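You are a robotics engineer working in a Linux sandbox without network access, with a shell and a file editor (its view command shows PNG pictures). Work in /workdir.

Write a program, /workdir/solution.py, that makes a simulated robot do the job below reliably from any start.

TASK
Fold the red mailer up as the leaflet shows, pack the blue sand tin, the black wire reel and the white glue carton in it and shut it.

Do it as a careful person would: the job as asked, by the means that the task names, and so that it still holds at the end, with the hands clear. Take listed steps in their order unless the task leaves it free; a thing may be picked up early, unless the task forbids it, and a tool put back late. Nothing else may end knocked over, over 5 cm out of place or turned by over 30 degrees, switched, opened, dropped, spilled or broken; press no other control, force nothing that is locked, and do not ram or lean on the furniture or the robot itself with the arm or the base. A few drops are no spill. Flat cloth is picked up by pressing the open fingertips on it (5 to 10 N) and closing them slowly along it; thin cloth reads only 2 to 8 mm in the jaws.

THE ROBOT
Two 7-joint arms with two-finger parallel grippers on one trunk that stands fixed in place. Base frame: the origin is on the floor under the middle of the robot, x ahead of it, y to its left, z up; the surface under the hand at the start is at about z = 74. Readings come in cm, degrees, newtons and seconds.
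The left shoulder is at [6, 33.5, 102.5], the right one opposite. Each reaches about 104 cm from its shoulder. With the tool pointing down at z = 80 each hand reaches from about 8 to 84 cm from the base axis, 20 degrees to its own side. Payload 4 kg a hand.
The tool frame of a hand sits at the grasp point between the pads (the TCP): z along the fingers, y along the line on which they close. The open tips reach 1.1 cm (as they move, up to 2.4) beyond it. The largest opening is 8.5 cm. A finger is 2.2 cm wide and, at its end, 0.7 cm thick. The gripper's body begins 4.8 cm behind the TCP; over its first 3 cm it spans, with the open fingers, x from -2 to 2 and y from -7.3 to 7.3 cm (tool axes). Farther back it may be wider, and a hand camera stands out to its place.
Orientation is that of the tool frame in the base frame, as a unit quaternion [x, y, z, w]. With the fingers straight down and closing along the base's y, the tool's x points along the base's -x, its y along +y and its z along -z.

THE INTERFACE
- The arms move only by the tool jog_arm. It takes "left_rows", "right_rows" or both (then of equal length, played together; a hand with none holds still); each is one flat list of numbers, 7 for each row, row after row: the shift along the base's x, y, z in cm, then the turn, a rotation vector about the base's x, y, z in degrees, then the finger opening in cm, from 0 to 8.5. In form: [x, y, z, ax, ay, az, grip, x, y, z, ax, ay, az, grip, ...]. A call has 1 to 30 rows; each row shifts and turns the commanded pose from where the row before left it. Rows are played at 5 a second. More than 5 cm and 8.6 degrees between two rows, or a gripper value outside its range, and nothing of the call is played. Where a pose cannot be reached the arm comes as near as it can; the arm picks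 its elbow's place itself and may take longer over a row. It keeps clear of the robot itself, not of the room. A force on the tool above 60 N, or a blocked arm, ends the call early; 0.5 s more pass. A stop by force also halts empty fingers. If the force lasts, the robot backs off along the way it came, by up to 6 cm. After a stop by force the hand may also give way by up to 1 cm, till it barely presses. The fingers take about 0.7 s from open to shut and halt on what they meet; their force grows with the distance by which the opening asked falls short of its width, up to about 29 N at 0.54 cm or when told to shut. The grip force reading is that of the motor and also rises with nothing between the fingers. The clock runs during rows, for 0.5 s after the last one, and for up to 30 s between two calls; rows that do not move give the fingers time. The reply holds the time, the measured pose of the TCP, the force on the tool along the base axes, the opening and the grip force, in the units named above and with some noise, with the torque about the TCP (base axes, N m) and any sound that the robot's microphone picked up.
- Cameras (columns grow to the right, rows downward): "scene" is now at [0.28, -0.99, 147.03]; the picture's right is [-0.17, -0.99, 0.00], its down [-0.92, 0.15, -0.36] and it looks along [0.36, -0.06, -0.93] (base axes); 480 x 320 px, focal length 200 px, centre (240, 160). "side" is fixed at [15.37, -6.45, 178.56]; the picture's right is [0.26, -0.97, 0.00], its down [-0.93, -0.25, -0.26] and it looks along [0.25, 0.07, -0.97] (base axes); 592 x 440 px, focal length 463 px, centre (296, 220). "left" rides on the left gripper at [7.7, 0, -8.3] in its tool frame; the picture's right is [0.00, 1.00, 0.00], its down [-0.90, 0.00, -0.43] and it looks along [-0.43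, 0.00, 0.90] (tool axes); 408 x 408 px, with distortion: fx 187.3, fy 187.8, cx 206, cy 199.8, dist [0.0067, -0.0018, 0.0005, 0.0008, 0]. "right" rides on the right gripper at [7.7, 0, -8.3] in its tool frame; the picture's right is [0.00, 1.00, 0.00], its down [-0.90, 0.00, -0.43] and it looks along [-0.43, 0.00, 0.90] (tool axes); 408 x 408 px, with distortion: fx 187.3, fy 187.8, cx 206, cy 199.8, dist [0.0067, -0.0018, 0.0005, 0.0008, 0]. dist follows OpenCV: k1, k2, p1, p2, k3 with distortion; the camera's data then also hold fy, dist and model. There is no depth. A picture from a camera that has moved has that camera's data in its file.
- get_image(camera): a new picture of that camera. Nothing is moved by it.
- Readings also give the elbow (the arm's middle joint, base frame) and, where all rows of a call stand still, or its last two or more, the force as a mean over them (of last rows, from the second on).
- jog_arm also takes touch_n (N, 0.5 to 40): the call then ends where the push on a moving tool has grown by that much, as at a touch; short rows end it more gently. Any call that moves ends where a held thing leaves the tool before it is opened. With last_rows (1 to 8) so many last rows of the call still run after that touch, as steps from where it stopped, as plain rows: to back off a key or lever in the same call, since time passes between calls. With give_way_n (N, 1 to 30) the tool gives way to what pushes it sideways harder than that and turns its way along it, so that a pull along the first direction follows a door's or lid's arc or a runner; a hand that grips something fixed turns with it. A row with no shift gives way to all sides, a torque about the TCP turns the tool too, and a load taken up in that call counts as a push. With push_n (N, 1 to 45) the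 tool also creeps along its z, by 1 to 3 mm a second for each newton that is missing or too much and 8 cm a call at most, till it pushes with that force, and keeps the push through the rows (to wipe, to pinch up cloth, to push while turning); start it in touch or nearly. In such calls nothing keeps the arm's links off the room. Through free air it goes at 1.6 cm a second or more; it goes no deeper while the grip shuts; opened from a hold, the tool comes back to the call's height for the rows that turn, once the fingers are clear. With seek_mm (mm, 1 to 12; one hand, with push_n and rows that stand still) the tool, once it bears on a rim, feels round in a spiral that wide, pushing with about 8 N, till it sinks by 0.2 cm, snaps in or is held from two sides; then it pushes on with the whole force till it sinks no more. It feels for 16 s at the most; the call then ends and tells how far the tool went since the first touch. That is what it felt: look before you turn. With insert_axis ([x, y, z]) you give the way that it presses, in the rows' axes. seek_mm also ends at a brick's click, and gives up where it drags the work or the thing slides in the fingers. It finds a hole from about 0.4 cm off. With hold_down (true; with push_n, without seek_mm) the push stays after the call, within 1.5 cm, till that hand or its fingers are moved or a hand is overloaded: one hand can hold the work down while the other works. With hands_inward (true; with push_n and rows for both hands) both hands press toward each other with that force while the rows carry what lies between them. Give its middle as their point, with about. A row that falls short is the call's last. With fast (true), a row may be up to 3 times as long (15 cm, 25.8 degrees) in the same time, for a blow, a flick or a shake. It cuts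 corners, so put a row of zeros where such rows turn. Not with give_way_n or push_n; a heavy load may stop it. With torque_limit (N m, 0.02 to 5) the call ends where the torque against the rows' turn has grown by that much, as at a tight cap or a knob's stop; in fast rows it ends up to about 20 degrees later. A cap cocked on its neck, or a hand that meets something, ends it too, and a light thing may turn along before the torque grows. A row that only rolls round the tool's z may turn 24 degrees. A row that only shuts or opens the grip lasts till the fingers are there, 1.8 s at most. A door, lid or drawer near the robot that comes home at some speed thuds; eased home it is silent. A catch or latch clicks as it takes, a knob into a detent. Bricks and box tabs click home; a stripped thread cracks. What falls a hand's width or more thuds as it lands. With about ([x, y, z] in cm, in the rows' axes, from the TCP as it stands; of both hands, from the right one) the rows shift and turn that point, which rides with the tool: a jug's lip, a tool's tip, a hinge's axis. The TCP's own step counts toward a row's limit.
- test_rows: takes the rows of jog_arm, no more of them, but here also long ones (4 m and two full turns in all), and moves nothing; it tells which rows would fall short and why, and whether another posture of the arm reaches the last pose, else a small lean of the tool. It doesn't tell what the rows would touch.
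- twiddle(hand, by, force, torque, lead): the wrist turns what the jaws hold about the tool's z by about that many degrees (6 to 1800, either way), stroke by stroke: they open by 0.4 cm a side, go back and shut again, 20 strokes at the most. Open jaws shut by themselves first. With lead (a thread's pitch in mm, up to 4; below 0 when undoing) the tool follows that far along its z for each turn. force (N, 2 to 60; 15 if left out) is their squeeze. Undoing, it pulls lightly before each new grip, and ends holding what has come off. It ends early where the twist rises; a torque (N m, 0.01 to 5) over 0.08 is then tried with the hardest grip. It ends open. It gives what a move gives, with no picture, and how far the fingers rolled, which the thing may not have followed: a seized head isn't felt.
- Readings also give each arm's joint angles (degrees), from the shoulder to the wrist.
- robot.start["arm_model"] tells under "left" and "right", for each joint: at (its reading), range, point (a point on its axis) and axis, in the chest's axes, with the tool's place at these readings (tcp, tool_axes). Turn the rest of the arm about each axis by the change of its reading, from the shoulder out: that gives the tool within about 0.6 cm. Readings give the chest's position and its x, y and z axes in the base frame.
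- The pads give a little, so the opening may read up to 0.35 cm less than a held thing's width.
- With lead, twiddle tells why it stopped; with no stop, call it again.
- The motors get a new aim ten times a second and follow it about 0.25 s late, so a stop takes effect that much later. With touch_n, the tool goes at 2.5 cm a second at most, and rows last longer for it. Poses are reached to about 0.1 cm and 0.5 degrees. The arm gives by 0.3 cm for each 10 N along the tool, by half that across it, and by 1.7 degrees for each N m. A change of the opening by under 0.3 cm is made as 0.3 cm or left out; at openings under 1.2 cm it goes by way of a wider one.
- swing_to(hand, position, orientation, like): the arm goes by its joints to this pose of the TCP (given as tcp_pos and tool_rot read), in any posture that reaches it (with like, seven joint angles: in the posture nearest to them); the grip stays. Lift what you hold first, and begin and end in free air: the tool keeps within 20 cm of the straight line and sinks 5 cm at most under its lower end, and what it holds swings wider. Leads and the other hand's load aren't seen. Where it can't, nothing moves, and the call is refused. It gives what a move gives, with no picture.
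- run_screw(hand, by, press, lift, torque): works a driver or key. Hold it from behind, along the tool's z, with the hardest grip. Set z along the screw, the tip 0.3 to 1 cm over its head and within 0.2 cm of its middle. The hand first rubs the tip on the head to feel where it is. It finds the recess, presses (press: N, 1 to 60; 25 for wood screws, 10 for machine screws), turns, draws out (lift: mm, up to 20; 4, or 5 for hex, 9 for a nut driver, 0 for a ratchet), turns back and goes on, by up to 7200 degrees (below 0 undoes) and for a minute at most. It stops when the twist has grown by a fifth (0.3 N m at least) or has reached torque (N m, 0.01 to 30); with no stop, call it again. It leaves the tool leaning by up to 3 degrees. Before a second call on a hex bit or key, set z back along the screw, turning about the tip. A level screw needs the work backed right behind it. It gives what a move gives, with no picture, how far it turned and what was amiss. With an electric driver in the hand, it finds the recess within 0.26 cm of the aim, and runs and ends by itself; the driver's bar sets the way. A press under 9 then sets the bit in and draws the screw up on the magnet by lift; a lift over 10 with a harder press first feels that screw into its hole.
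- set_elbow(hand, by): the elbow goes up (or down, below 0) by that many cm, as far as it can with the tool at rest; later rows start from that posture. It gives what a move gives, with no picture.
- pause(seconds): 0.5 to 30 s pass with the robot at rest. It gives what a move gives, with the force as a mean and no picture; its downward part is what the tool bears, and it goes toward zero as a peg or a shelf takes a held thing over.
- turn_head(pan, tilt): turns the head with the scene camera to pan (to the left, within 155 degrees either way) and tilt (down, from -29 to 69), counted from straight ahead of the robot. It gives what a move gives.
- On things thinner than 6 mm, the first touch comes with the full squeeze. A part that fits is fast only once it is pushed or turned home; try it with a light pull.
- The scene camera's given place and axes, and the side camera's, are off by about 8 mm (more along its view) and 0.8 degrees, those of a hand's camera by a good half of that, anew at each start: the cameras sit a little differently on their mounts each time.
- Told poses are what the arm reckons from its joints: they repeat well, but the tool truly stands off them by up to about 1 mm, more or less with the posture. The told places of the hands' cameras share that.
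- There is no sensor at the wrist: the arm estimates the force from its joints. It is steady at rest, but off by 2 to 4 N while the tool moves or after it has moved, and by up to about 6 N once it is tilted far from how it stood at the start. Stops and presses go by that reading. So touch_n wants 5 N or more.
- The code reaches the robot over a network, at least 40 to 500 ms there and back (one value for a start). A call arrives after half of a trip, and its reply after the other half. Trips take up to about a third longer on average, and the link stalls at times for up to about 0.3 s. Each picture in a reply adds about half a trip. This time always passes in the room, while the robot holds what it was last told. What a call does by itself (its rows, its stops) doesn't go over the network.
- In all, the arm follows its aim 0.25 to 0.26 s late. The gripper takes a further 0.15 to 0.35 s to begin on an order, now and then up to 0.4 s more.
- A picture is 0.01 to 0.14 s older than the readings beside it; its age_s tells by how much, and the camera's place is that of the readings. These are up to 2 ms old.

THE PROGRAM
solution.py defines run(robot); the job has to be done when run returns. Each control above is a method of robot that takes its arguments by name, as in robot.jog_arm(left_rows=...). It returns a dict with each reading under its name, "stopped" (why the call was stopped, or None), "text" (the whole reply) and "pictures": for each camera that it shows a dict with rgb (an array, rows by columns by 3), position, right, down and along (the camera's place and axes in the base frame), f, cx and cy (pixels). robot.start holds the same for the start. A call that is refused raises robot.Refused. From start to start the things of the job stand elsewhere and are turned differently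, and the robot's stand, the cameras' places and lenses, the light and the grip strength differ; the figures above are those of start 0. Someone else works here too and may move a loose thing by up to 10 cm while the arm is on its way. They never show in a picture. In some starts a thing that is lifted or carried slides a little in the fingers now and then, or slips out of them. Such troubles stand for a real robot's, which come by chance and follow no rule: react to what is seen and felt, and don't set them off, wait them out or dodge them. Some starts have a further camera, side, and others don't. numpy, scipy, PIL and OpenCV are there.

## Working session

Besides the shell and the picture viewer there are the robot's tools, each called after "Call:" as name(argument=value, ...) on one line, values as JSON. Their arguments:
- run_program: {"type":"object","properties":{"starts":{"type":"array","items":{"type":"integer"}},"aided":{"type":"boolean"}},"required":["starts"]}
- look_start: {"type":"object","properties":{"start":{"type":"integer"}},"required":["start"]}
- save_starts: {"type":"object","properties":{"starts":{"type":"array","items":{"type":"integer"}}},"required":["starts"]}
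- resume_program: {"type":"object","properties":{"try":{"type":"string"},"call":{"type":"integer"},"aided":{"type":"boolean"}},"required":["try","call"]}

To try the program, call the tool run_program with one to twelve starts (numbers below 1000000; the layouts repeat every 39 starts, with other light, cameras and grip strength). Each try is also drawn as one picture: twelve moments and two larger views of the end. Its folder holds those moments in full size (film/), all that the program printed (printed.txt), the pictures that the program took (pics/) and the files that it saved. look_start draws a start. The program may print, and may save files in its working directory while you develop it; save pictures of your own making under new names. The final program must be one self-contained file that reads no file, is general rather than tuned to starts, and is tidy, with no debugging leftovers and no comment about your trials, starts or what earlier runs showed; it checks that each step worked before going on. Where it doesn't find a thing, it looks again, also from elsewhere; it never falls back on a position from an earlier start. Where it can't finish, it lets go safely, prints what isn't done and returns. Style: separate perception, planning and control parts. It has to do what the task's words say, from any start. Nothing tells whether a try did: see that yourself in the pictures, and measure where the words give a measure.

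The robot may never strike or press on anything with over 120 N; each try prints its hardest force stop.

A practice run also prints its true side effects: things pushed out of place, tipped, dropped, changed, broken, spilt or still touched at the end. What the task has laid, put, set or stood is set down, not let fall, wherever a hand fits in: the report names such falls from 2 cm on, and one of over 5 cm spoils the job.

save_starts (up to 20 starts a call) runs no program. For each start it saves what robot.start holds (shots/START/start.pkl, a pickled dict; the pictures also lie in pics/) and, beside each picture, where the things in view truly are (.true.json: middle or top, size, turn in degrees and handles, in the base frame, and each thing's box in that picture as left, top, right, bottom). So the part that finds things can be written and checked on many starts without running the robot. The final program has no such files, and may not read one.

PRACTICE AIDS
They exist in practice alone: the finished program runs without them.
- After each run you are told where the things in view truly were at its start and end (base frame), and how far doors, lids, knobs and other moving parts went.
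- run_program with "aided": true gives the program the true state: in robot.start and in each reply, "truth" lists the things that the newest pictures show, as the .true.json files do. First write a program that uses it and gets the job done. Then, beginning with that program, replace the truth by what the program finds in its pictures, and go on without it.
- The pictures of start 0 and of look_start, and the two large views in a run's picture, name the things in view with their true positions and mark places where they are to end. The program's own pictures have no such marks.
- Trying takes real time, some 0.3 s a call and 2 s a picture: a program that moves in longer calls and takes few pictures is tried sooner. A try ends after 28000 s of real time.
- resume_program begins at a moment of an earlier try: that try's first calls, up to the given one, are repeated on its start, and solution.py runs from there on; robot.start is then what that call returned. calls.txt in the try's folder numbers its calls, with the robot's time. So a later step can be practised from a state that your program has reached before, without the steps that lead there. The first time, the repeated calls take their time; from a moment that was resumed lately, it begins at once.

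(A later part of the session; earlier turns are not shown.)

Call:
run_program(starts=[34,73,67,2,5,38,35,37,36,19], aided=true)

```text
start 34: the program ran to its end; ended at 90 s after 45 calls; force stops 1, the hardest at 60 N; side effects: none; picture: runs/033_start34/film.png
truly, at the start (base frame, cm): red mailer middle [63.1, 10.1, 74.1], turned -116.0 degrees; blue sand tin middle [67.9, -32.2, 76.5], turned 8.0 degrees; red mailer inside top [63.4, 9.9, 74.3], turned -116.0 degrees; black wire reel middle [66.9, -24.7, 76.3], turned 8.0 degrees; white glue carton middle [65.9, -17.6, 76.3], turned 8.0 degrees; red mailer front wall middle [55.4, 13.9, 74.1], turned to 0.0 degrees (shut 90.0, open 0.0); red mailer right front ear middle [50.4, 3.5, 74.1], turned to -0.0 degrees (shut 90.0, open 0.0); refill goods board middle [66.9, -25.1, 74.5], turned 8.0 degrees; red mailer right inner wall middle [54.8, -6.6, 74.1], turned to 0.0 degrees (shut 90.0, open 0.0); red mailer right outer wall middle [57.6, -0.9, 74.1], turned to -0.0 degrees (shut 90.0, open 0.0); red mailer left front ear middle [60.6, 24.1, 74.1], turned to -0.0 degrees (shut 90.0, open 0.0); red mailer right wall top middle [56.2, -3.8, 74.1], turned to 0.0 degrees (shut 90.0, open 0.0); red mailer left outer wall middle [68.5, 21.1, 74.1], turned to -0.0 degrees (shut 90.0, open 0.0); red mailer right back ear middle [65.5, -3.9, 74.1], turned to 0.0 degrees (shut 90.0, open 0.0); red mailer back wall middle [70.7, 6.3, 74.1], turned to -0.0 degrees (shut 90.0, open 0.0); red mailer left wall top middle [69.9, 24.0, 74.1], turned to 0.0 degrees (shut 90.0, open 0.0)
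truly, at the end (base frame, cm): red mailer middle [64.2, 10.1, 74.1], turned -116.0 degrees; blue sand tin middle [67.9, -32.2, 76.5], turned 8.0 degrees; red mailer inside top [64.5, 9.9, 74.3], turned -116.0 degrees; black wire reel middle [66.9, -24.7, 76.3], turned 8.0 degrees; white glue carton middle [65.9, -17.6, 76.3], turned 8.0 degrees; red mailer left front ear middle [61.7, 24.0, 75.0], turned to 0.1 degrees (shut 90.0, open 0.0); red mailer right back ear middle [66.8, -3.9, 74.2], turned to 0.9 degrees (shut 90.0, open 0.0); red mailer right wall top middle [57.5, -3.9, 74.2], turned to -0.1 degrees (shut 90.0, open 0.0); red mailer right inner wall middle [56.1, -6.7, 74.2], turned to -0.1 degrees (shut 90.0, open 0.0); red mailer right outer wall middle [58.9, -1.0, 74.2], turned to 0.2 degrees (shut 90.0, open 0.0); red mailer left wall top middle [70.9, 24.0, 74.2], turned to -0.2 degrees (shut 90.0, open 0.0); red mailer left inner wall middle [72.3, 26.9, 74.2], turned to -0.1 degrees (shut 90.0, open 0.0); red mailer left outer wall middle [69.5, 21.1, 74.2], turned to 0.2 degrees (shut 90.0, open 0.0); red mailer right lid wing middle [75.0, -6.6, 74.2], turned to 0.0 degrees (shut 90.0, open 0.0); red mailer right front ear middle [51.7, 3.3, 75.0], turned to 0.2 degrees (shut 90.0, open 0.0); red mailer front wall middle [56.6, 13.7, 75.1], turned to 18.6 degrees (shut 90.0, open 0.0)
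truly, parts that move: red mailer front wall turns from 90 (shut) to 0 (open) degrees: 0 at the start, 0 to 43.9 on the way, 18.6 at the end; red mailer right front ear turns from 90 (shut) to 0 (open) degrees: -0 at the start, -0 to 0.2 on the way, 0.2 at the end; red mailer right inner wall turns from 90 (shut) to 0 (open) degrees: 0 at the start, -0.1 to 0 on the way, -0.1 at the end; red mailer right outer wall turns from 90 (shut) to 0 (open) degrees: -0 at the start, -0 to 0.8 on the way, 0.2 at the end; red mailer left front ear turns from 90 (shut) to 0 (open) degrees: -0 at the start, -0 to 0.2 on the way, 0.1 at the end; red mailer right wall top turns from 90 (shut) to 0 (open) degrees: 0 at the start, -0.1 to 0 on the way, -0.1 at the end; red mailer left outer wall turns from 90 (shut) to 0 (open) degrees: -0 at the start, -0 to 0.6 on the way, 0.2 at the end; red mailer right back ear turns from 90 (shut) to 0 (open) degrees: 0 at the start, 0 to 0.9 on the way, 0.9 at the end
Backing off: stopped in row 10 (right hand): the force on the tool passed its limit at 60 N (the readings are from after the stop); the commanded pose is now the measured one
DONE t=89

start 73: the program ran to its end; ended at 64 s after 28 calls; force stops 0; side effects: none; picture: runs/033_start73/film.png
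truly, at the start (base frame, cm): red mailer middle [63.1, 10.1, 74.1], turned -116.0 degrees; blue sand tin middle [67.8, -32.2, 76.5], turned 8.0 degrees; red mailer inside top [63.4, 9.9, 74.3], turned -116.0 degrees; black wire reel middle [66.8, -24.7, 76.3], turned 8.0 degrees; white glue carton middle [65.9, -17.7, 76.3], turned 8.0 degrees; red mailer front wall middle [55.4, 13.9, 74.1], turned to 0.0 degrees (shut 90.0, open 0.0); red mailer left front ear middle [60.6, 24.1, 74.1], turned to -0.0 degrees (shut 90.0, open 0.0); red mailer right front ear middle [50.4, 3.5, 74.1], turned to -0.0 degrees (shut 90.0, open 0.0); red mailer left outer wall middle [68.5, 21.1, 74.1], turned to -0.0 degrees (shut 90.0, open 0.0); red mailer right outer wall middle [57.6, -0.9, 74.1], turned to -0.0 degrees (shut 90.0, open 0.0); red mailer left wall top middle [69.9, 24.0, 74.1], turned to 0.0 degrees (shut 90.0, open 0.0); red mailer right wall top middle [56.2, -3.8, 74.1], turned to 0.0 degrees (shut 90.0, open 0.0); red mailer left inner wall middle [71.3, 26.8, 74.1], turned to 0.0 degrees (shut 90.0, open 0.0); red mailer back wall middle [70.7, 6.3, 74.1], turned to -0.0 degrees (shut 90.0, open 0.0); red mailer left back ear middle [75.7, 16.7, 74.1], turned to 0.0 degrees (shut 90.0, open 0.0); red mailer right inner wall middle [54.8, -6.6, 74.1], turned to 0.0 degrees (shut 90.0, open 0.0)
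truly, at the end (base frame, cm): red mailer middle [63.4, 10.0, 74.2], turned -116.0 degrees; blue sand tin middle [67.8, -32.2, 76.5], turned 8.0 degrees; red mailer inside top [63.8, 9.8, 74.3], turned -116.0 degrees; black wire reel middle [66.8, -24.7, 76.3], turned 8.0 degrees; white glue carton middle [65.9, -17.7, 76.3], turned 8.0 degrees; red mailer left front ear middle [61.0, 23.9, 75.1], turned to 0.0 degrees (shut 90.0, open 0.0); red mailer right back ear middle [66.0, -4.0, 74.2], turned to 0.4 degrees (shut 90.0, open 0.0); red mailer right wall top middle [56.6, -4.0, 74.2], turned to -0.1 degrees (shut 90.0, open 0.0); red mailer right inner wall middle [55.3, -6.8, 74.2], turned to -0.1 degrees (shut 90.0, open 0.0); red mailer left wall top middle [70.2, 23.9, 74.2], turned to -0.1 degrees (shut 90.0, open 0.0); red mailer right outer wall middle [58.1, -1.0, 74.2], turned to 0.3 degrees (shut 90.0, open 0.0); red mailer left inner wall middle [71.6, 26.8, 74.2], turned to -0.1 degrees (shut 90.0, open 0.0); red mailer left outer wall middle [68.8, 21.0, 74.2], turned to 0.3 degrees (shut 90.0, open 0.0); red mailer right lid wing middle [74.2, -6.8, 74.2], turned to 0.0 degrees (shut 90.0, open 0.0); red mailer right front ear middle [51.0, 3.3, 75.1], turned to 0.0 degrees (shut 90.0, open 0.0); red mailer front wall middle [55.9, 13.6, 75.1], turned to 19.1 degrees (shut 90.0, open 0.0)
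truly, parts that move: red mailer front wall turns from 90 (shut) to 0 (open) degrees: 0 at the start, 0 to 44.5 on the way, 19.1 at the end; red mailer left front ear turns from 90 (shut) to 0 (open) degrees: -0 at the start, -0 to 0.1 on the way, 0 at the end; red mailer right front ear turns from 90 (shut) to 0 (open) degrees: -0 at the start, -0 to -0 on the way, 0 at the end; red mailer left outer wall turns from 90 (shut) to 0 (open) degrees: -0 at the start, -0 to 0.8 on the way, 0.3 at the end; red mailer right outer wall turns from 90 (shut) to 0 (open) degrees: -0 at the start, -0 to 0.9 on the way, 0.3 at the end; red mailer left wall top turns from 90 (shut) to 0 (open) degrees: 0 at the start, -0.1 to 0 on the way, -0.1 at the end; red mailer right wall top turns from 90 (shut) to 0 (open) degrees: 0 at the start, -0.1 to 0 on the way, -0.1 at the end; red mailer left inner wall turns from 90 (shut) to 0 (open) degrees: 0 at the start, -0.1 to 0 on the way, -0.1 at the end
DONE t=63

start 67: the program ran to its end; ended at 85 s after 45 calls; force stops 0; side effects: none; picture: runs/033_start67/film.png
truly, at the start (base frame, cm): red mailer middle [61.8, 15.1, 74.1], turned -104.0 degrees; blue sand tin middle [68.1, -16.7, 76.5], turned 144.0 degrees; red mailer inside top [62.2, 15.0, 74.3], turned -104.0 degrees; black wire reel middle [63.6, -22.8, 76.3], turned 144.0 degrees; white glue carton middle [59.4, -28.5, 76.3], turned 144.0 degrees; red mailer front wall middle [53.5, 17.2, 74.1], turned to 0.0 degrees (shut 90.0, open 0.0); red mailer left front ear middle [56.5, 28.3, 74.1], turned to -0.0 degrees (shut 90.0, open 0.0); refill goods board middle [63.8, -22.4, 74.5], turned 144.0 degrees; red mailer right front ear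 middle [50.8, 6.1, 74.1], turned to -0.0 degrees (shut 90.0, open 0.0); red mailer left outer wall middle [64.8, 27.0, 74.1], turned to -0.0 degrees (shut 90.0, open 0.0); red mailer left wall top middle [65.6, 30.1, 74.1], turned to 0.0 degrees (shut 90.0, open 0.0); red mailer right outer wall middle [58.7, 3.2, 74.1], turned to -0.0 degrees (shut 90.0, open 0.0); red mailer left inner wall middle [66.4, 33.2, 74.1], turned to 0.0 degrees (shut 90.0, open 0.0); red mailer back wall middle [70.1, 13.0, 74.1], turned to -0.0 degrees (shut 90.0, open 0.0); red mailer right wall top middle [57.9, 0.1, 74.1], turned to 0.0 degrees (shut 90.0, open 0.0); red mailer right inner wall middle [57.1, -3.0, 74.1], turned to 0.0 degrees (shut 90.0, open 0.0)
truly, at the end (base frame, cm): red mailer middle [62.1, 15.1, 74.2], turned -105.0 degrees; blue sand tin middle [68.1, -16.7, 76.5], turned 144.0 degrees; red mailer inside top [62.5, 15.0, 74.3], turned -105.0 degrees; black wire reel middle [63.6, -22.8, 76.3], turned 144.0 degrees; white glue carton middle [59.4, -28.5, 76.3], turned 144.0 degrees; red mailer left front ear middle [57.2, 28.3, 75.5], turned to 0.2 degrees (shut 90.0, open 0.0); red mailer right inner wall middle [57.4, -2.9, 74.2], turned to -0.1 degrees (shut 90.0, open 0.0); red mailer left inner wall middle [66.8, 33.2, 74.2], turned to -0.1 degrees (shut 90.0, open 0.0); red mailer right wall top middle [58.2, 0.1, 74.2], turned to -0.1 degrees (shut 90.0, open 0.0); red mailer left wall top middle [66.0, 30.1, 74.2], turned to -0.2 degrees (shut 90.0, open 0.0); red mailer right outer wall middle [59.0, 3.3, 74.2], turned to 0.3 degrees (shut 90.0, open 0.0); red mailer right back ear middle [67.4, 1.9, 74.2], turned to 0.1 degrees (shut 90.0, open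 0.0); red mailer left outer wall middle [65.2, 27.0, 74.2], turned to 0.5 degrees (shut 90.0, open 0.0); red mailer right front ear middle [51.4, 6.1, 75.5], turned to 0.0 degrees (shut 90.0, open 0.0); red mailer right lid wing middle [76.0, 0.8, 74.2], turned to 0.0 degrees (shut 90.0, open 0.0); red mailer left back ear middle [73.2, 24.1, 74.2], turned to 0.5 degrees (shut 90.0, open 0.0)
truly, parts that move: red mailer front wall turns from 90 (shut) to 0 (open) degrees: 0 at the start, 0 to 60.1 on the way, 28.7 at the end; red mailer left front ear turns from 90 (shut) to 0 (open) degrees: -0 at the start, -0 to 0.2 on the way, 0.2 at the end; red mailer right front ear turns from 90 (shut) to 0 (open) degrees: -0 at the start, -0 to -0 on the way, 0 at the end; red mailer left outer wall turns from 90 (shut) to 0 (open) degrees: -0 at the start, -0 to 0.6 on the way, 0.5 at the end; red mailer left wall top turns from 90 (shut) to 0 (open) degrees: 0 at the start, -0.2 to 0 on the way, -0.2 at the end; red mailer right outer wall turns from 90 (shut) to 0 (open) degrees: -0 at the start, -0 to 0.9 on the way, 0.3 at the end; red mailer left inner wall turns from 90 (shut) to 0 (open) degrees: 0 at the start, -0.1 to 0 on the way, -0.1 at the end; red mailer back wall turns from 90 (shut) to 0 (open) degrees: -0 at the start, -0 to 0.2 on the way, 0 at the end
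DONE t=85

start 2: the program ran to its end; ended at 92 s after 42 calls; force stops 0; side effects: none; picture: runs/033_start2/film.png
truly, at the start (base frame, cm): red mailer middle [62.6, 13.9, 74.1], turned -86.0 degrees; blue sand tin middle [56.4, -23.0, 76.5], turned -85.0 degrees; red mailer inside top [63.0, 13.9, 74.3], turned -86.0 degrees; black wire reel middle [63.9, -22.4, 76.3], turned -85.0 degrees; white glue carton middle [71.0, -21.7, 76.3], turned -85.0 degrees; red mailer front wall middle [54.1, 13.2, 74.1], turned to 0.0 degrees (shut 90.0, open 0.0); red mailer left front ear middle [53.4, 24.7, 74.1], turned to -0.0 degrees (shut 90.0, open 0.0); red mailer left outer wall middle [61.7, 26.1, 74.1], turned to -0.0 degrees (shut 90.0, open 0.0); red mailer right front ear middle [55.1, 1.8, 74.1], turned to -0.0 degrees (shut 90.0, open 0.0); red mailer left wall top middle [61.5, 29.3, 74.1], turned to 0.0 degrees (shut 90.0, open 0.0); red mailer left inner wall middle [61.2, 32.5, 74.1], turned to 0.0 degrees (shut 90.0, open 0.0); red mailer right outer wall middle [63.5, 1.7, 74.1], turned to -0.0 degrees (shut 90.0, open 0.0); red mailer back wall middle [71.2, 14.5, 74.1], turned to -0.0 degrees (shut 90.0, open 0.0); red mailer left back ear middle [70.2, 26.0, 74.1], turned to 0.0 degrees (shut 90.0, open 0.0); red mailer right wall top middle [63.8, -1.6, 74.1], turned to 0.0 degrees (shut 90.0, open 0.0); red mailer right back ear middle [71.9, 3.1, 74.1], turned to 0.0 degrees (shut 90.0, open 0.0)
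truly, at the end (base frame, cm): red mailer middle [62.7, 14.0, 74.2], turned -87.0 degrees; blue sand tin middle [56.4, -23.0, 76.5], turned -85.0 degrees; red mailer inside top [63.1, 14.0, 74.3], turned -87.0 degrees; black wire reel middle [63.9, -22.4, 76.3], turned -85.0 degrees; white glue carton middle [71.0, -21.7, 76.3], turned -85.0 degrees; red mailer left inner wall middle [61.6, 32.6, 74.2], turned to -0.0 degrees (shut 90.0, open 0.0); red mailer right inner wall middle [63.7, -4.6, 74.2], turned to 0.0 degrees (shut 90.0, open 0.0); red mailer left wall top middle [61.8, 29.5, 74.2], turned to -0.0 degrees (shut 90.0, open 0.0); red mailer right wall top middle [63.5, -1.5, 74.2], turned to 0.0 degrees (shut 90.0, open 0.0); red mailer right front ear middle [55.3, 2.1, 75.6], turned to 0.0 degrees (shut 90.0, open 0.0); red mailer left outer wall middle [61.9, 26.2, 74.2], turned to 0.1 degrees (shut 90.0, open 0.0); red mailer right outer wall middle [63.4, 1.8, 74.2], turned to 0.0 degrees (shut 90.0, open 0.0); red mailer left front ear middle [54.0, 25.0, 75.6], turned to 0.0 degrees (shut 90.0, open 0.0); red mailer left back ear middle [70.4, 26.0, 74.2], turned to 0.3 degrees (shut 90.0, open 0.0); red mailer right back ear middle [71.7, 3.0, 74.2], turned to 0.0 degrees (shut 90.0, open 0.0); refill goods board middle [63.5, -22.4, 74.5], turned -85.0 degrees
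truly, parts that move: red mailer front wall turns from 90 (shut) to 0 (open) degrees: 0 at the start, 0 to 64.2 on the way, 31.7 at the end; red mailer left front ear turns from 90 (shut) to 0 (open) degrees: -0 at the start, -0 to -0 on the way, 0 at the end; red mailer left outer wall turns from 90 (shut) to 0 (open) degrees: -0 at the start, -0 to 0.2 on the way, 0.1 at the end; red mailer right front ear turns from 90 (shut) to 0 (open) degrees: -0 at the start, -0 to -0 on the way, 0 at the end; red mailer left wall top turns from 90 (shut) to 0 (open) degrees: 0 at the start, 0 to 0 on the way, -0 at the end; red mailer left inner wall turns from 90 (shut) to 0 (open) degrees: 0 at the start, 0 to 0 on the way, -0 at the end; red mailer right outer wall turns from 90 (shut) to 0 (open) degrees: -0 at the start, -0 to 0.2 on the way, 0 at the end; red mailer back wall turns from 90 (shut) to 0 (open) degrees: -0 at the start, -0 to 0.2 on the way, 0 at the end
DONE t=91

start 5: the program ran to its end; ended at 85 s after 41 calls; force stops 1, the hardest at 60 N; side effects: none; picture: runs/033_start5/film.png
truly, at the start (base frame, cm): red mailer middle [60.2, 13.9, 74.1], turned -77.0 degrees; blue sand tin middle [73.5, -23.0, 76.5], turned 93.0 degrees; red mailer inside top [60.6, 14.0, 74.3], turned -77.0 degrees; black wire reel middle [65.9, -23.4, 76.3], turned 93.0 degrees; white glue carton middle [58.8, -23.8, 76.3], turned 93.0 degrees; refill goods board middle [66.3, -23.4, 74.5], turned 93.0 degrees; red mailer left front ear middle [49.5, 23.2, 74.1], turned to -0.0 degrees (shut 90.0, open 0.0); red mailer left outer wall middle [57.5, 25.8, 74.1], turned to -0.0 degrees (shut 90.0, open 0.0); red mailer left wall top middle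 [56.8, 29.0, 74.1], turned to 0.0 degrees (shut 90.0, open 0.0); red mailer front wall middle [51.9, 12.0, 74.1], turned to 0.0 degrees (shut 90.0, open 0.0); red mailer left inner wall middle [56.1, 32.1, 74.1], turned to 0.0 degrees (shut 90.0, open 0.0); red mailer left back ear middle [65.9, 26.9, 74.1], turned to 0.0 degrees (shut 90.0, open 0.0); red mailer back wall middle [68.6, 15.8, 74.1], turned to -0.0 degrees (shut 90.0, open 0.0); red mailer right front ear middle [54.5, 0.8, 74.1], turned to -0.0 degrees (shut 90.0, open 0.0); red mailer right outer wall middle [62.9, 1.9, 74.1], turned to -0.0 degrees (shut 90.0, open 0.0); red mailer left lid wing middle [74.5, 27.7, 74.1], turned to 0.0 degrees (shut 90.0, open 0.0)
truly, at the end (base frame, cm): red mailer middle [61.4, 14.0, 74.2], turned -78.0 degrees; blue sand tin middle [73.5, -23.0, 76.5], turned 93.0 degrees; red mailer inside top [61.8, 14.1, 74.3], turned -78.0 degrees; black wire reel middle [65.9, -23.4, 76.3], turned 93.0 degrees; white glue carton middle [58.8, -23.8, 76.3], turned 93.0 degrees; red mailer right front ear middle [55.7, 1.0, 75.1], turned to 0.9 degrees (shut 90.0, open 0.0); red mailer left inner wall middle [57.5, 32.2, 74.2], turned to -0.1 degrees (shut 90.0, open 0.0); red mailer left wall top middle [58.2, 29.1, 74.2], turned to -0.2 degrees (shut 90.0, open 0.0); red mailer right inner wall middle [65.3, -4.3, 74.2], turned to -0.1 degrees (shut 90.0, open 0.0); red mailer right wall top middle [64.6, -1.2, 74.2], turned to -0.1 degrees (shut 90.0, open 0.0); red mailer left outer wall middle [58.8, 26.0, 74.2], turned to 0.4 degrees (shut 90.0, open 0.0); red mailer right outer wall middle [64.0, 2.0, 74.2], turned to 0.2 degrees (shut 90.0, open 0.0); red mailer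 left back ear middle [67.2, 27.0, 74.2], turned to 0.9 degrees (shut 90.0, open 0.0); red mailer left front ear middle [50.9, 23.5, 75.1], turned to 0.5 degrees (shut 90.0, open 0.0); red mailer right back ear middle [72.0, 4.5, 74.2], turned to 0.6 degrees (shut 90.0, open 0.0); red mailer left lid wing middle [75.9, 27.6, 74.2], turned to 0.3 degrees (shut 90.0, open 0.0)
truly, parts that move: red mailer left front ear turns from 90 (shut) to 0 (open) degrees: -0 at the start, -0 to 0.5 on the way, 0.5 at the end; red mailer left outer wall turns from 90 (shut) to 0 (open) degrees: -0 at the start, -0 to 0.9 on the way, 0.4 at the end; red mailer left wall top turns from 90 (shut) to 0 (open) degrees: 0 at the start, -0.2 to 0 on the way, -0.2 at the end; red mailer front wall turns from 90 (shut) to 0 (open) degrees: 0 at the start, 0 to 45.1 on the way, 19.5 at the end; red mailer left inner wall turns from 90 (shut) to 0 (open) degrees: 0 at the start, -0.1 to 0 on the way, -0.1 at the end; red mailer left back ear turns from 90 (shut) to 0 (open) degrees: 0 at the start, 0 to 0.9 on the way, 0.9 at the end; red mailer back wall turns from 90 (shut) to 0 (open) degrees: -0 at the start, -0 to 0.1 on the way, 0.1 at the end; red mailer right front ear turns from 90 (shut) to 0 (open) degrees: -0 at the start, -0 to 1.1 on the way, 0.9 at the end
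Backing off: stopped in row 15 (left hand): the force on the tool passed its limit at 60 N (the readings are from after the stop); the commanded pose is now the measured one
DONE t=84

start 38: the program ran to its end; ended at 47 s after 25 calls; force stops 0; side effects: none; picture: runs/033_start38/film.png
truly, at the start (base frame, cm): red mailer middle [54.8, 10.7, 74.1], turned -84.0 degrees; blue sand tin middle [48.9, -29.7, 76.5], turned -40.0 degrees; red mailer inside top [55.2, 10.7, 74.3], turned -84.0 degrees; black wire reel middle [53.8, -23.9, 76.3], turned -40.0 degrees; white glue carton middle [58.4, -18.5, 76.3], turned -40.0 degrees; refill goods board middle [53.5, -24.2, 74.5], turned -40.0 degrees; red mailer left outer wall middle [53.5, 22.8, 74.1], turned to -0.0 degrees (shut 90.0, open 0.0); red mailer left front ear middle [45.3, 21.2, 74.1], turned to -0.0 degrees (shut 90.0, open 0.0); red mailer left wall top middle [53.2, 26.0, 74.1], turned to 0.0 degrees (shut 90.0, open 0.0); red mailer left inner wall middle [52.9, 29.2, 74.1], turned to 0.0 degrees (shut 90.0, open 0.0); red mailer front wall middle [46.4, 9.7, 74.1], turned to 0.0 degrees (shut 90.0, open 0.0); red mailer left back ear middle [62.0, 23.0, 74.1], turned to 0.0 degrees (shut 90.0, open 0.0); red mailer back wall middle [63.4, 11.6, 74.1], turned to -0.0 degrees (shut 90.0, open 0.0); red mailer left lid wing middle [70.7, 22.7, 74.1], turned to 0.0 degrees (shut 90.0, open 0.0); red mailer right front ear middle [47.7, -1.7, 74.1], turned to -0.0 degrees (shut 90.0, open 0.0); red mailer right outer wall middle [56.1, -1.5, 74.1], turned to -0.0 degrees (shut 90.0, open 0.0)
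truly, at the end (base frame, cm): red mailer middle [55.0, 10.8, 74.2], turned -84.0 degrees; blue sand tin middle [48.9, -29.7, 76.5], turned -40.0 degrees; red mailer inside top [55.4, 10.8, 74.3], turned -84.0 degrees; black wire reel middle [53.8, -23.9, 76.3], turned -40.0 degrees; white glue carton middle [58.4, -18.5, 76.3], turned -40.0 degrees; red mailer left inner wall middle [53.2, 29.3, 74.2], turned to -0.0 degrees (shut 90.0, open 0.0); red mailer left wall top middle [53.5, 26.2, 74.2], turned to -0.1 degrees (shut 90.0, open 0.0); red mailer right inner wall middle [56.8, -7.8, 74.2], turned to 0.0 degrees (shut 90.0, open 0.0); red mailer right wall top middle [56.5, -4.7, 74.2], turned to 0.0 degrees (shut 90.0, open 0.0); red mailer left outer wall middle [53.9, 23.0, 74.2], turned to 0.2 degrees (shut 90.0, open 0.0); red mailer right front ear middle [47.9, -1.5, 75.1], turned to 0.0 degrees (shut 90.0, open 0.0); red mailer right outer wall middle [56.2, -1.4, 74.2], turned to 0.5 degrees (shut 90.0, open 0.0); red mailer left front ear middle [45.7, 21.4, 75.1], turned to 0.0 degrees (shut 90.0, open 0.0); red mailer left back ear middle [62.3, 23.0, 74.2], turned to 0.2 degrees (shut 90.0, open 0.0); red mailer right back ear middle [64.5, 0.1, 74.2], turned to 0.1 degrees (shut 90.0, open 0.0); refill goods board middle [53.5, -24.2, 74.5], turned -40.0 degrees
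truly, parts that move: red mailer left outer wall turns from 90 (shut) to 0 (open) degrees: -0 at the start, -0 to 0.2 on the way, 0.2 at the end; red mailer left front ear turns from 90 (shut) to 0 (open) degrees: -0 at the start, -0 to -0 on the way, 0 at the end; red mailer left wall top turns from 90 (shut) to 0 (open) degrees: 0 at the start, -0.1 to 0 on the way, -0.1 at the end; red mailer left inner wall turns from 90 (shut) to 0 (open) degrees: 0 at the start, 0 to 0 on the way, -0 at the end; red mailer front wall turns from 90 (shut) to 0 (open) degrees: 0 at the start, 0 to 48.2 on the way, 20.9 at the end; red mailer left back ear turns from 90 (shut) to 0 (open) degrees: 0 at the start, 0 to 0.2 on the way, 0.2 at the end; red mailer back wall turns from 90 (shut) to 0 (open) degrees: -0 at the start, -0 to 0.2 on the way, 0 at the end; red mailer left lid wing turns from 90 (shut) to 0 (open) degrees: 0 at the start, 0 to 0 on the way, 0 at the end
DONE t=46

start 35: the program ran to its end; ended at 51 s after 25 calls; force stops 0; side effects: none; picture: runs/033_start35/film.png
truly, at the start (base frame, cm): red mailer middle [32.3, 10.2, 74.1], turned -123.0 degrees; blue sand tin middle [43.8, -21.1, 76.5], turned 77.0 degrees; red mailer inside top [32.7, 10.0, 74.3], turned -123.0 degrees; black wire reel middle [36.4, -19.4, 76.3], turned 77.0 degrees; white glue carton middle [29.4, -17.9, 76.3], turned 77.0 degrees; refill goods board middle [36.7, -19.5, 74.5], turned 77.0 degrees; red mailer left back ear middle [45.7, 15.3, 74.1], turned to 0.0 degrees (shut 90.0, open 0.0); red mailer back wall middle [39.5, 5.6, 74.1], turned to -0.0 degrees (shut 90.0, open 0.0); red mailer left lid wing middle [52.3, 9.6, 74.1], turned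 to 0.0 degrees (shut 90.0, open 0.0); red mailer lid middle [46.6, 1.0, 74.1], turned to -0.0 degrees (shut 90.0, open 0.0); red mailer left outer wall middle [39.0, 20.5, 74.1], turned to -0.0 degrees (shut 90.0, open 0.0); red mailer left wall top middle [40.8, 23.2, 74.1], turned to 0.0 degrees (shut 90.0, open 0.0); red mailer left inner wall middle [42.5, 25.9, 74.1], turned to 0.0 degrees (shut 90.0, open 0.0); red mailer tuck flap middle [53.3, -3.3, 74.1], turned to -0.0 degrees (shut 90.0, open 0.0); red mailer right back ear middle [33.2, -4.0, 74.1], turned to 0.0 degrees (shut 90.0, open 0.0); red mailer left front ear middle [31.5, 24.5, 74.1], turned to -0.0 degrees (shut 90.0, open 0.0)
truly, at the end (base frame, cm): red mailer middle [32.2, 10.4, 74.2], turned -123.0 degrees; blue sand tin middle [43.8, -21.1, 76.5], turned 77.0 degrees; red mailer inside top [32.5, 10.1, 74.3], turned -123.0 degrees; black wire reel middle [36.4, -19.4, 76.3], turned 77.0 degrees; white glue carton middle [29.4, -17.9, 76.3], turned 77.0 degrees; red mailer left front ear middle [31.5, 24.5, 75.2], turned to 0.0 degrees (shut 90.0, open 0.0); red mailer right lid wing middle [40.9, -7.5, 74.2], turned to -0.0 degrees (shut 90.0, open 0.0); red mailer left inner wall middle [42.3, 26.1, 74.2], turned to -0.0 degrees (shut 90.0, open 0.0); red mailer right back ear middle [33.1, -3.8, 74.2], turned to 0.0 degrees (shut 90.0, open 0.0); red mailer left wall top middle [40.6, 23.4, 74.2], turned to -0.0 degrees (shut 90.0, open 0.0); red mailer left outer wall middle [38.8, 20.7, 74.2], turned to 0.0 degrees (shut 90.0, open 0.0); refill goods board middle [36.7, -19.5, 74.5], turned 77.0 degrees; red mailer lid middle [46.4, 1.2, 74.2], turned to 0.0 degrees (shut 90.0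, open 0.0); red mailer back wall middle [39.4, 5.7, 74.1], turned to 0.0 degrees (shut 90.0, open 0.0); red mailer right outer wall middle [25.6, 0.1, 74.2], turned to 0.0 degrees (shut 90.0, open 0.0); red mailer right wall top middle [23.8, -2.7, 74.2], turned to -0.0 degrees (shut 90.0, open 0.0)
truly, parts that move: red mailer left back ear turns from 90 (shut) to 0 (open) degrees: 0 at the start, 0 to 0 on the way, 0 at the end; red mailer back wall turns from 90 (shut) to 0 (open) degrees: -0 at the start, -0 to -0 on the way, 0 at the end; red mailer left lid wing turns from 90 (shut) to 0 (open) degrees: 0 at the start, 0 to 0 on the way, 0 at the end; red mailer lid turns from 90 (shut) to 0 (open) degrees: -0 at the start, -0 to -0 on the way, 0 at the end; red mailer left outer wall turns from 90 (shut) to 0 (open) degrees: -0 at the start, -0 to -0 on the way, 0 at the end; red mailer left wall top turns from 90 (shut) to 0 (open) degrees: 0 at the start, 0 to 0 on the way, -0 at the end; red mailer left inner wall turns from 90 (shut) to 0 (open) degrees: 0 at the start, 0 to 0 on the way, -0 at the end; red mailer tuck flap turns from 90 (shut) to 0 (open) degrees: -0 at the start, -0 to -0 on the way, -0 at the end
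DONE t=51

start 37: the program ran to its end; ended at 59 s after 26 calls; force stops 0; side effects: none; picture: runs/033_start37/film.png
truly, at the start (base frame, cm): red mailer middle [34.4, 10.9, 74.1], turned -61.0 degrees; blue sand tin middle [28.0, -19.0, 76.5], turned -93.0 degrees; red mailer inside top [34.8, 11.1, 74.3], turned -61.0 degrees; black wire reel middle [35.6, -19.3, 76.3], turned -93.0 degrees; white glue carton middle [42.7, -19.6, 76.3], turned -93.0 degrees; red mailer right back ear middle [47.3, 4.8, 74.1], turned to 0.0 degrees (shut 90.0, open 0.0); red mailer back wall middle [41.9, 15.0, 74.1], turned to -0.0 degrees (shut 90.0, open 0.0); refill goods board middle [35.2, -19.3, 74.5], turned -93.0 degrees; red mailer right lid wing middle [54.3, 9.9, 74.1], turned to 0.0 degrees (shut 90.0, open 0.0); red mailer lid middle [49.3, 19.0, 74.1], turned to -0.0 degrees (shut 90.0, open 0.0); red mailer right outer wall middle [40.3, 0.1, 74.1], turned to -0.0 degrees (shut 90.0, open 0.0); red mailer right wall top middle [41.8, -2.7, 74.1], turned to 0.0 degrees (shut 90.0, open 0.0); red mailer right inner wall middle [43.4, -5.5, 74.1], turned to 0.0 degrees (shut 90.0, open 0.0); red mailer tuck flap middle [56.3, 22.8, 74.1], turned to -0.0 degrees (shut 90.0, open 0.0); red mailer left back ear middle [36.3, 25.0, 74.1], turned to 0.0 degrees (shut 90.0, open 0.0); red mailer right front ear middle [32.5, -3.2, 74.1], turned to -0.0 degrees (shut 90.0, open 0.0)
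truly, at the end (base frame, cm): red mailer middle [34.8, 11.0, 74.2], turned -61.0 degrees; blue sand tin middle [28.0, -19.0, 76.5], turned -93.0 degrees; red mailer inside top [35.1, 11.1, 74.3], turned -61.0 degrees; black wire reel middle [35.6, -19.3, 76.3], turned -93.0 degrees; white glue carton middle [42.7, -19.6, 76.3], turned -93.0 degrees; red mailer right front ear middle [33.0, -3.1, 75.1], turned to 0.0 degrees (shut 90.0, open 0.0); red mailer right inner wall middle [43.7, -5.4, 74.2], turned to 0.0 degrees (shut 90.0, open 0.0); red mailer right wall top middle [42.2, -2.6, 74.2], turned to 0.1 degrees (shut 90.0, open 0.0); red mailer left back ear middle [36.6, 25.1, 74.2], turned to 0.3 degrees (shut 90.0, open 0.0); red mailer right outer wall middle [40.6, 0.2, 74.2], turned to 0.4 degrees (shut 90.0, open 0.0); red mailer left lid wing middle [44.7, 28.2, 74.2], turned to 0.2 degrees (shut 90.0, open 0.0); red mailer left wall top middle [27.3, 24.5, 74.2], turned to -0.1 degrees (shut 90.0, open 0.0); refill goods board middle [35.2, -19.3, 74.5], turned -93.0 degrees; red mailer left outer wall middle [28.9, 21.7, 74.2], turned to 0.3 degrees (shut 90.0, open 0.0); red mailer left inner wall middle [25.8, 27.3, 74.2], turned to -0.1 degrees (shut 90.0, open 0.0); red mailer right back ear middle [47.7, 4.9, 74.2], turned to 0.1 degrees (shut 90.0, open 0.0)
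truly, parts that move: red mailer right back ear turns from 90 (shut) to 0 (open) degrees: 0 at the start, 0 to 0.1 on the way, 0.1 at the end; red mailer back wall turns from 90 (shut) to 0 (open) degrees: -0 at the start, -0 to 0.2 on the way, 0.1 at the end; red mailer right lid wing turns from 90 (shut) to 0 (open) degrees: 0 at the start, 0 to 0 on the way, 0 at the end; red mailer lid turns from 90 (shut) to 0 (open) degrees: -0 at the start, -0.3 to -0 on the way, -0.1 at the end; red mailer right outer wall turns from 90 (shut) to 0 (open) degrees: -0 at the start, -0 to 0.7 on the way, 0.4 at the end; red mailer right wall top turns from 90 (shut) to 0 (open) degrees: 0 at the start, 0 to 0.1 on the way, 0.1 at the end; red mailer right inner wall turns from 90 (shut) to 0 (open) degrees: 0 at the start, 0 to 0 on the way, 0 at the end; red mailer tuck flap turns from 90 (shut) to 0 (open) degrees: -0 at the start, -0 to -0 on the way, -0 at the end
DONE t=59

start 36: the program ran to its end; ended at 51 s after 25 calls; force stops 0; side effects: none; picture: runs/033_start36/film.png
truly, at the start (base frame, cm): red mailer middle [34.9, -0.7, 74.1], turned -70.0 degrees; blue sand tin middle [51.6, -30.4, 76.5], turned 88.0 degrees; red mailer inside top [35.3, -0.5, 74.3], turned -70.0 degrees; black wire reel middle [44.0, -30.2, 76.3], turned 88.0 degrees; white glue carton middle [37.0, -29.9, 76.3], turned 88.0 degrees; red mailer back wall middle [43.0, 2.3, 74.1], turned to -0.0 degrees (shut 90.0, open 0.0); refill goods board middle [44.4, -30.2, 74.5], turned 88.0 degrees; red mailer front wall middle [26.9, -3.6, 74.1], turned to 0.0 degrees (shut 90.0, open 0.0); red mailer right outer wall middle [39.1, -12.2, 74.1], turned to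 -0.0 degrees (shut 90.0, open 0.0); red mailer right back ear middle [46.8, -8.5, 74.1], turned to 0.0 degrees (shut 90.0, open 0.0); red mailer left outer wall middle [30.7, 10.8, 74.1], turned to -0.0 degrees (shut 90.0, open 0.0); red mailer left back ear middle [38.9, 13.0, 74.1], turned to 0.0 degrees (shut 90.0, open 0.0); red mailer lid middle [50.8, 5.2, 74.1], turned to -0.0 degrees (shut 90.0, open 0.0); red mailer right wall top middle [40.2, -15.2, 74.1], turned to 0.0 degrees (shut 90.0, open 0.0); red mailer right front ear middle [31.0, -14.3, 74.1], turned to -0.0 degrees (shut 90.0, open 0.0); red mailer left front ear middle [23.1, 7.2, 74.1], turned to -0.0 degrees (shut 90.0, open 0.0)
truly, at the end (base frame, cm): red mailer middle [34.8, -0.7, 74.2], turned -70.0 degrees; blue sand tin middle [51.6, -30.4, 76.5], turned 88.0 degrees; red mailer inside top [35.2, -0.6, 74.3], turned -70.0 degrees; black wire reel middle [44.0, -30.2, 76.3], turned 88.0 degrees; white glue carton middle [37.0, -29.9, 76.3], turned 88.0 degrees; red mailer right inner wall middle [41.3, -18.3, 74.2], turned to -0.0 degrees (shut 90.0, open 0.0); red mailer right wall top middle [40.2, -15.3, 74.2], turned to -0.0 degrees (shut 90.0, open 0.0); red mailer left back ear middle [38.8, 12.9, 74.2], turned to 0.0 degrees (shut 90.0, open 0.0); red mailer right front ear middle [31.1, -14.3, 75.2], turned to 0.0 degrees (shut 90.0, open 0.0); red mailer right outer wall middle [39.0, -12.2, 74.2], turned to 0.1 degrees (shut 90.0, open 0.0); red mailer left lid wing middle [47.3, 14.8, 74.2], turned to -0.0 degrees (shut 90.0, open 0.0); refill goods board middle [44.4, -30.2, 74.5], turned 88.0 degrees; red mailer left wall top middle [29.5, 13.8, 74.2], turned to 0.0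 degrees (shut 90.0, open 0.0); red mailer right back ear middle [46.7, -8.6, 74.2], turned to 0.0 degrees (shut 90.0, open 0.0); red mailer left outer wall middle [30.6, 10.8, 74.2], turned to 0.0 degrees (shut 90.0, open 0.0); red mailer left inner wall middle [28.4, 16.8, 74.2], turned to 0.0 degrees (shut 90.0, open 0.0)
truly, parts that move: red mailer back wall turns from 90 (shut) to 0 (open) degrees: -0 at the start, -0 to -0 on the way, -0 at the end; red mailer front wall turns from 90 (shut) to 0 (open) degrees: 0 at the start, 0 to 51.9 on the way, 23.1 at the end; red mailer right outer wall turns from 90 (shut) to 0 (open) degrees: -0 at the start, -0 to 0.1 on the way, 0.1 at the end; red mailer right back ear turns from 90 (shut) to 0 (open) degrees: 0 at the start, 0 to 0 on the way, 0 at the end; red mailer left outer wall turns from 90 (shut) to 0 (open) degrees: -0 at the start, -0 to -0 on the way, 0 at the end; red mailer left back ear turns from 90 (shut) to 0 (open) degrees: 0 at the start, 0 to 0 on the way, 0 at the end; red mailer lid turns from 90 (shut) to 0 (open) degrees: -0 at the start, -0 to -0 on the way, -0 at the end; red mailer right wall top turns from 90 (shut) to 0 (open) degrees: 0 at the start, 0 to 0 on the way, -0 at the end
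DONE t=50

start 19: the program ran to its end; ended at 56 s after 24 calls; force stops 0; side effects: none; picture: runs/033_start19/film.png
truly, at the start (base frame, cm): red mailer middle [39.1, 12.7, 74.1], turned -125.0 degrees; blue sand tin middle [47.4, -20.8, 76.5], turned 140.0 degrees; red mailer inside top [39.4, 12.4, 74.3], turned -125.0 degrees; black wire reel middle [42.5, -26.6, 76.3], turned 140.0 degrees; white glue carton middle [38.0, -32.0, 76.3], turned 140.0 degrees; red mailer left back ear middle [52.5, 17.3, 74.1], turned to 0.0 degrees (shut 90.0, open 0.0); red mailer left lid wing middle [58.9, 11.4, 74.1], turned to 0.0 degrees (shut 90.0, open 0.0); red mailer back wall middle [46.1, 7.8, 74.1], turned to -0.0 degrees (shut 90.0, open 0.0); red mailer lid middle [53.0, 3.0, 74.1], turned to -0.0 degrees (shut 90.0, open 0.0); red mailer left outer wall middle [46.0, 22.7, 74.1], turned to -0.0 degrees (shut 90.0, open 0.0); red mailer left wall top middle [47.9, 25.4, 74.1], turned to 0.0 degrees (shut 90.0, open 0.0); red mailer left inner wall middle [49.7, 28.0, 74.1], turned to 0.0 degrees (shut 90.0, open 0.0); red mailer tuck flap middle [59.5, -1.6, 74.1], turned to -0.0 degrees (shut 90.0, open 0.0); refill goods board middle [42.8, -26.3, 74.5], turned 140.0 degrees; red mailer left front ear middle [38.7, 26.9, 74.1], turned to -0.0 degrees (shut 90.0, open 0.0); red mailer right lid wing middle [47.1, -5.5, 74.1], turned to 0.0 degrees (shut 90.0, open 0.0)
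truly, at the end (base frame, cm): red mailer middle [39.0, 12.8, 74.2], turned -125.0 degrees; blue sand tin middle [47.4, -20.8, 76.5], turned 140.0 degrees; red mailer inside top [39.3, 12.5, 74.3], turned -125.0 degrees; black wire reel middle [42.5, -26.6, 76.3], turned 140.0 degrees; white glue carton middle [38.0, -32.0, 76.3], turned 140.0 degrees; red mailer left front ear middle [38.8, 26.9, 75.3], turned to 0.0 degrees (shut 90.0, open 0.0); red mailer right back ear middle [39.3, -1.5, 74.2], turned to 0.0 degrees (shut 90.0, open 0.0); red mailer right lid wing middle [47.1, -5.4, 74.2], turned to 0.0 degrees (shut 90.0, open 0.0); red mailer left wall top middle [47.8, 25.5, 74.2], turned to -0.0 degrees (shut 90.0, open 0.0); red mailer left inner wall middle [49.6, 28.1, 74.2], turned to -0.0 degrees (shut 90.0, open 0.0); red mailer left outer wall middle [46.0, 22.8, 74.2], turned to 0.0 degrees (shut 90.0, open 0.0); red mailer right outer wall middle [32.0, 2.7, 74.2], turned to 0.0 degrees (shut 90.0, open 0.0); red mailer right wall top middle [30.1, 0.1, 74.2], turned to -0.0 degrees (shut 90.0, open 0.0); red mailer right inner wall middle [28.3, -2.6, 74.2], turned to -0.0 degrees (shut 90.0, open 0.0); red mailer lid middle [52.9, 3.1, 74.2], turned to -0.0 degrees (shut 90.0, open 0.0); red mailer front wall middle [32.2, 17.5, 75.3], turned to 23.5 degrees (shut 90.0, open 0.0)
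truly, parts that move: red mailer left back ear turns from 90 (shut) to 0 (open) degrees: 0 at the start, 0 to 0 on the way, 0 at the end; red mailer left lid wing turns from 90 (shut) to 0 (open) degrees: 0 at the start, 0 to 0 on the way, 0 at the end; red mailer back wall turns from 90 (shut) to 0 (open) degrees: -0 at the start, -0 to -0 on the way, 0 at the end; red mailer lid turns from 90 (shut) to 0 (open) degrees: -0 at the start, -0 to -0 on the way, -0 at the end; red mailer left outer wall turns from 90 (shut) to 0 (open) degrees: -0 at the start, -0 to -0 on the way, 0 at the end; red mailer left wall top turns from 90 (shut) to 0 (open) degrees: 0 at the start, 0 to 0 on the way, -0 at the end; red mailer left inner wall turns from 90 (shut) to 0 (open) degrees: 0 at the start, 0 to 0 on the way, -0 at the end; red mailer tuck flap turns from 90 (shut) to 0 (open) degrees: -0 at the start, -0 to -0 on the way, -0 at the end
DONE t=54
```

```bash
cd /workdir; for s in 34 73 67 2 5 38; do echo "== $s"; awk '/^\[1\]/{f=1} /^\[2\]/{f=0} f' runs/033_start$s/log.txt | grep -E '^    [234] |see2|STOP' | cut -c1-130 ; done
```

```text
== 34
    2 t=46 R(0.9,-2.1,0.6)F(-3,-14,38)
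    3 t=48 L(-12.2,-2.5,0.0)F(-27,0,14) R(1.1,-1.9,0.6)F(6,-8,35) box(0.3,0.0,0.1)
   t=51 Q6 left 11 STOP stopped in row 10 (right hand): the force on the tool passed its limit
    4 t=51 L(-11.8,-2.4,0.3)F(-1,0,2) box(0.9,0.1,0.1)
 see2 t=62 (63.7,10.2,-26) q=0.96 err(-0.01,0.25,0.3) fw=-2/0
    2 t=75 R(0.9,-2.1,0.6)F(-3,-14,37)
    3 t=78 L(-12.2,-2.5,0.0)F(-27,-2,13) R(1.1,-2.0,0.6)F(7,-5,31) box(0.3,0.1,-0.3)
    4 t=84 L(-10.0,-2.4,4.2)F(-13,2,8) box(0.9,0.3,-0.3) fw=44
 see2 t=89 (64.2,10.3,-26) q=0.96 err(-0.01,0.15,0.3) fw=16/19
== 73
    2 t=50 R(0.9,-2.1,0.6)F(-4,-16,36)
    3 t=52 L(-12.3,-2.5,0.0)F(-26,1,11) R(1.1,-1.9,0.6)F(6,-10,32) box(0.2,0.0,0.1)
    4 t=59 L(-10.1,-2.4,4.2)F(-11,5,6) box(0.8,0.1,0.1) fw=44
 see2 t=63 (63.5,10.1,-26) q=0.95 err(0.07,0.10,0.3) fw=16/19
== 67
    2 t=46 R(0.9,-2.1,0.6)F(-7,-12,39)
    3 t=48 L(-12.2,-2.6,0.0)F(-25,0,13) R(1.1,-1.9,0.6)F(6,-6,34) box(0.3,0.2,1.1)
    4 t=55 L(-10.3,-2.5,4.0)F(-16,2,7) box(0.7,0.3,1.1) fw=42
 see2 t=59 (62.0,15.0,-15) q=0.94 err(-0.10,-0.05,-0.2) fw=13/17
    2 t=72 R(0.9,-2.1,0.6)F(-7,-12,36)
    3 t=74 L(-11.9,-2.4,0.0)F(-25,1,11) R(1.1,-2.0,0.6)F(5,-3,31) box(0.2,0.2,0.2)
    4 t=81 L(-9.5,-2.5,4.0)F(-4,-2,-2) fw=60
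 see2 t=85 (62.1,15.1,-15) q=0.94 err(-0.04,-0.01,-0.2) fw=28/29
== 2
    2 t=48 L(0.8,2.1,0.6)F(-8,5,39)
    3 t=51 R(-12.5,2.7,0.0)F(-25,-7,8) L(1.0,2.1,0.5)F(7,3,33)
    4 t=58 R(-10.1,2.9,4.5)F(-11,-2,6) box(0.3,-0.1,-1.2) fw=49
 see2 t=62 (62.8,14.1,3) q=0.95 err(-0.01,0.13,0.2) fw=14/22
    2 t=77 L(0.8,2.1,0.6)F(-10,5,39)
    3 t=79 R(-10.9,2.7,0.1)F(-9,0,5) L(0.9,2.1,0.5)F(6,2,34) fw=43
    4 t=86 R(-9.4,2.5,4.2)F(-2,0,-3) fw=64
 see2 t=91 (62.7,14.2,3) q=0.95 err(-0.02,0.17,0.2) fw=27/32
== 5
    2 t=42 L(0.9,2.2,0.6)F(-2,9,41)
    3 t=44 R(-12.4,2.8,-0.3)F(-26,-4,8) L(1.1,2.1,0.6)F(12,4,36) box(0.1,-0.1,-1.1)
   t=48 STOP stopped in row 15 (left hand): the force on the tool passed its limit 
    4 t=48 R(-11.7,2.9,0.8)F(0,1,0) box(0.9,-0.1,-0.1)
 see2 t=58 (61.0,14.0,13) q=0.94 err(0.01,0.07,-0.0) fw=-2/0
    2 t=70 L(0.9,2.3,0.6)F(0,8,38)g0.14
    3 t=72 R(-12.3,2.7,0.0)F(-29,-6,11) L(1.1,2.3,0.6)F(13,3,32)g0.17 box(0.2,-0.1,-1.0)
    4 t=79 R(-10.1,2.7,4.2)F(-13,-1,5) box(0.7,-0.1,-1.0) fw=45
 see2 t=84 (61.4,14.0,12) q=0.93 err(0.01,0.05,0.4) fw=15/20
== 38
    2 t=35 L(0.8,2.1,0.6)F(-6,6,39)
    3 t=37 R(-12.4,2.6,-0.1)F(-24,-7,7) L(0.9,2.1,0.6)F(5,4,36)
    4 t=43 R(-10.1,2.8,4.4)F(-14,0,6) box(0.4,0.1,-1.1) fw=48
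 see2 t=46 (55.0,10.8,5) q=0.87 err(-0.03,-0.01,-0.5) fw=22/21
```

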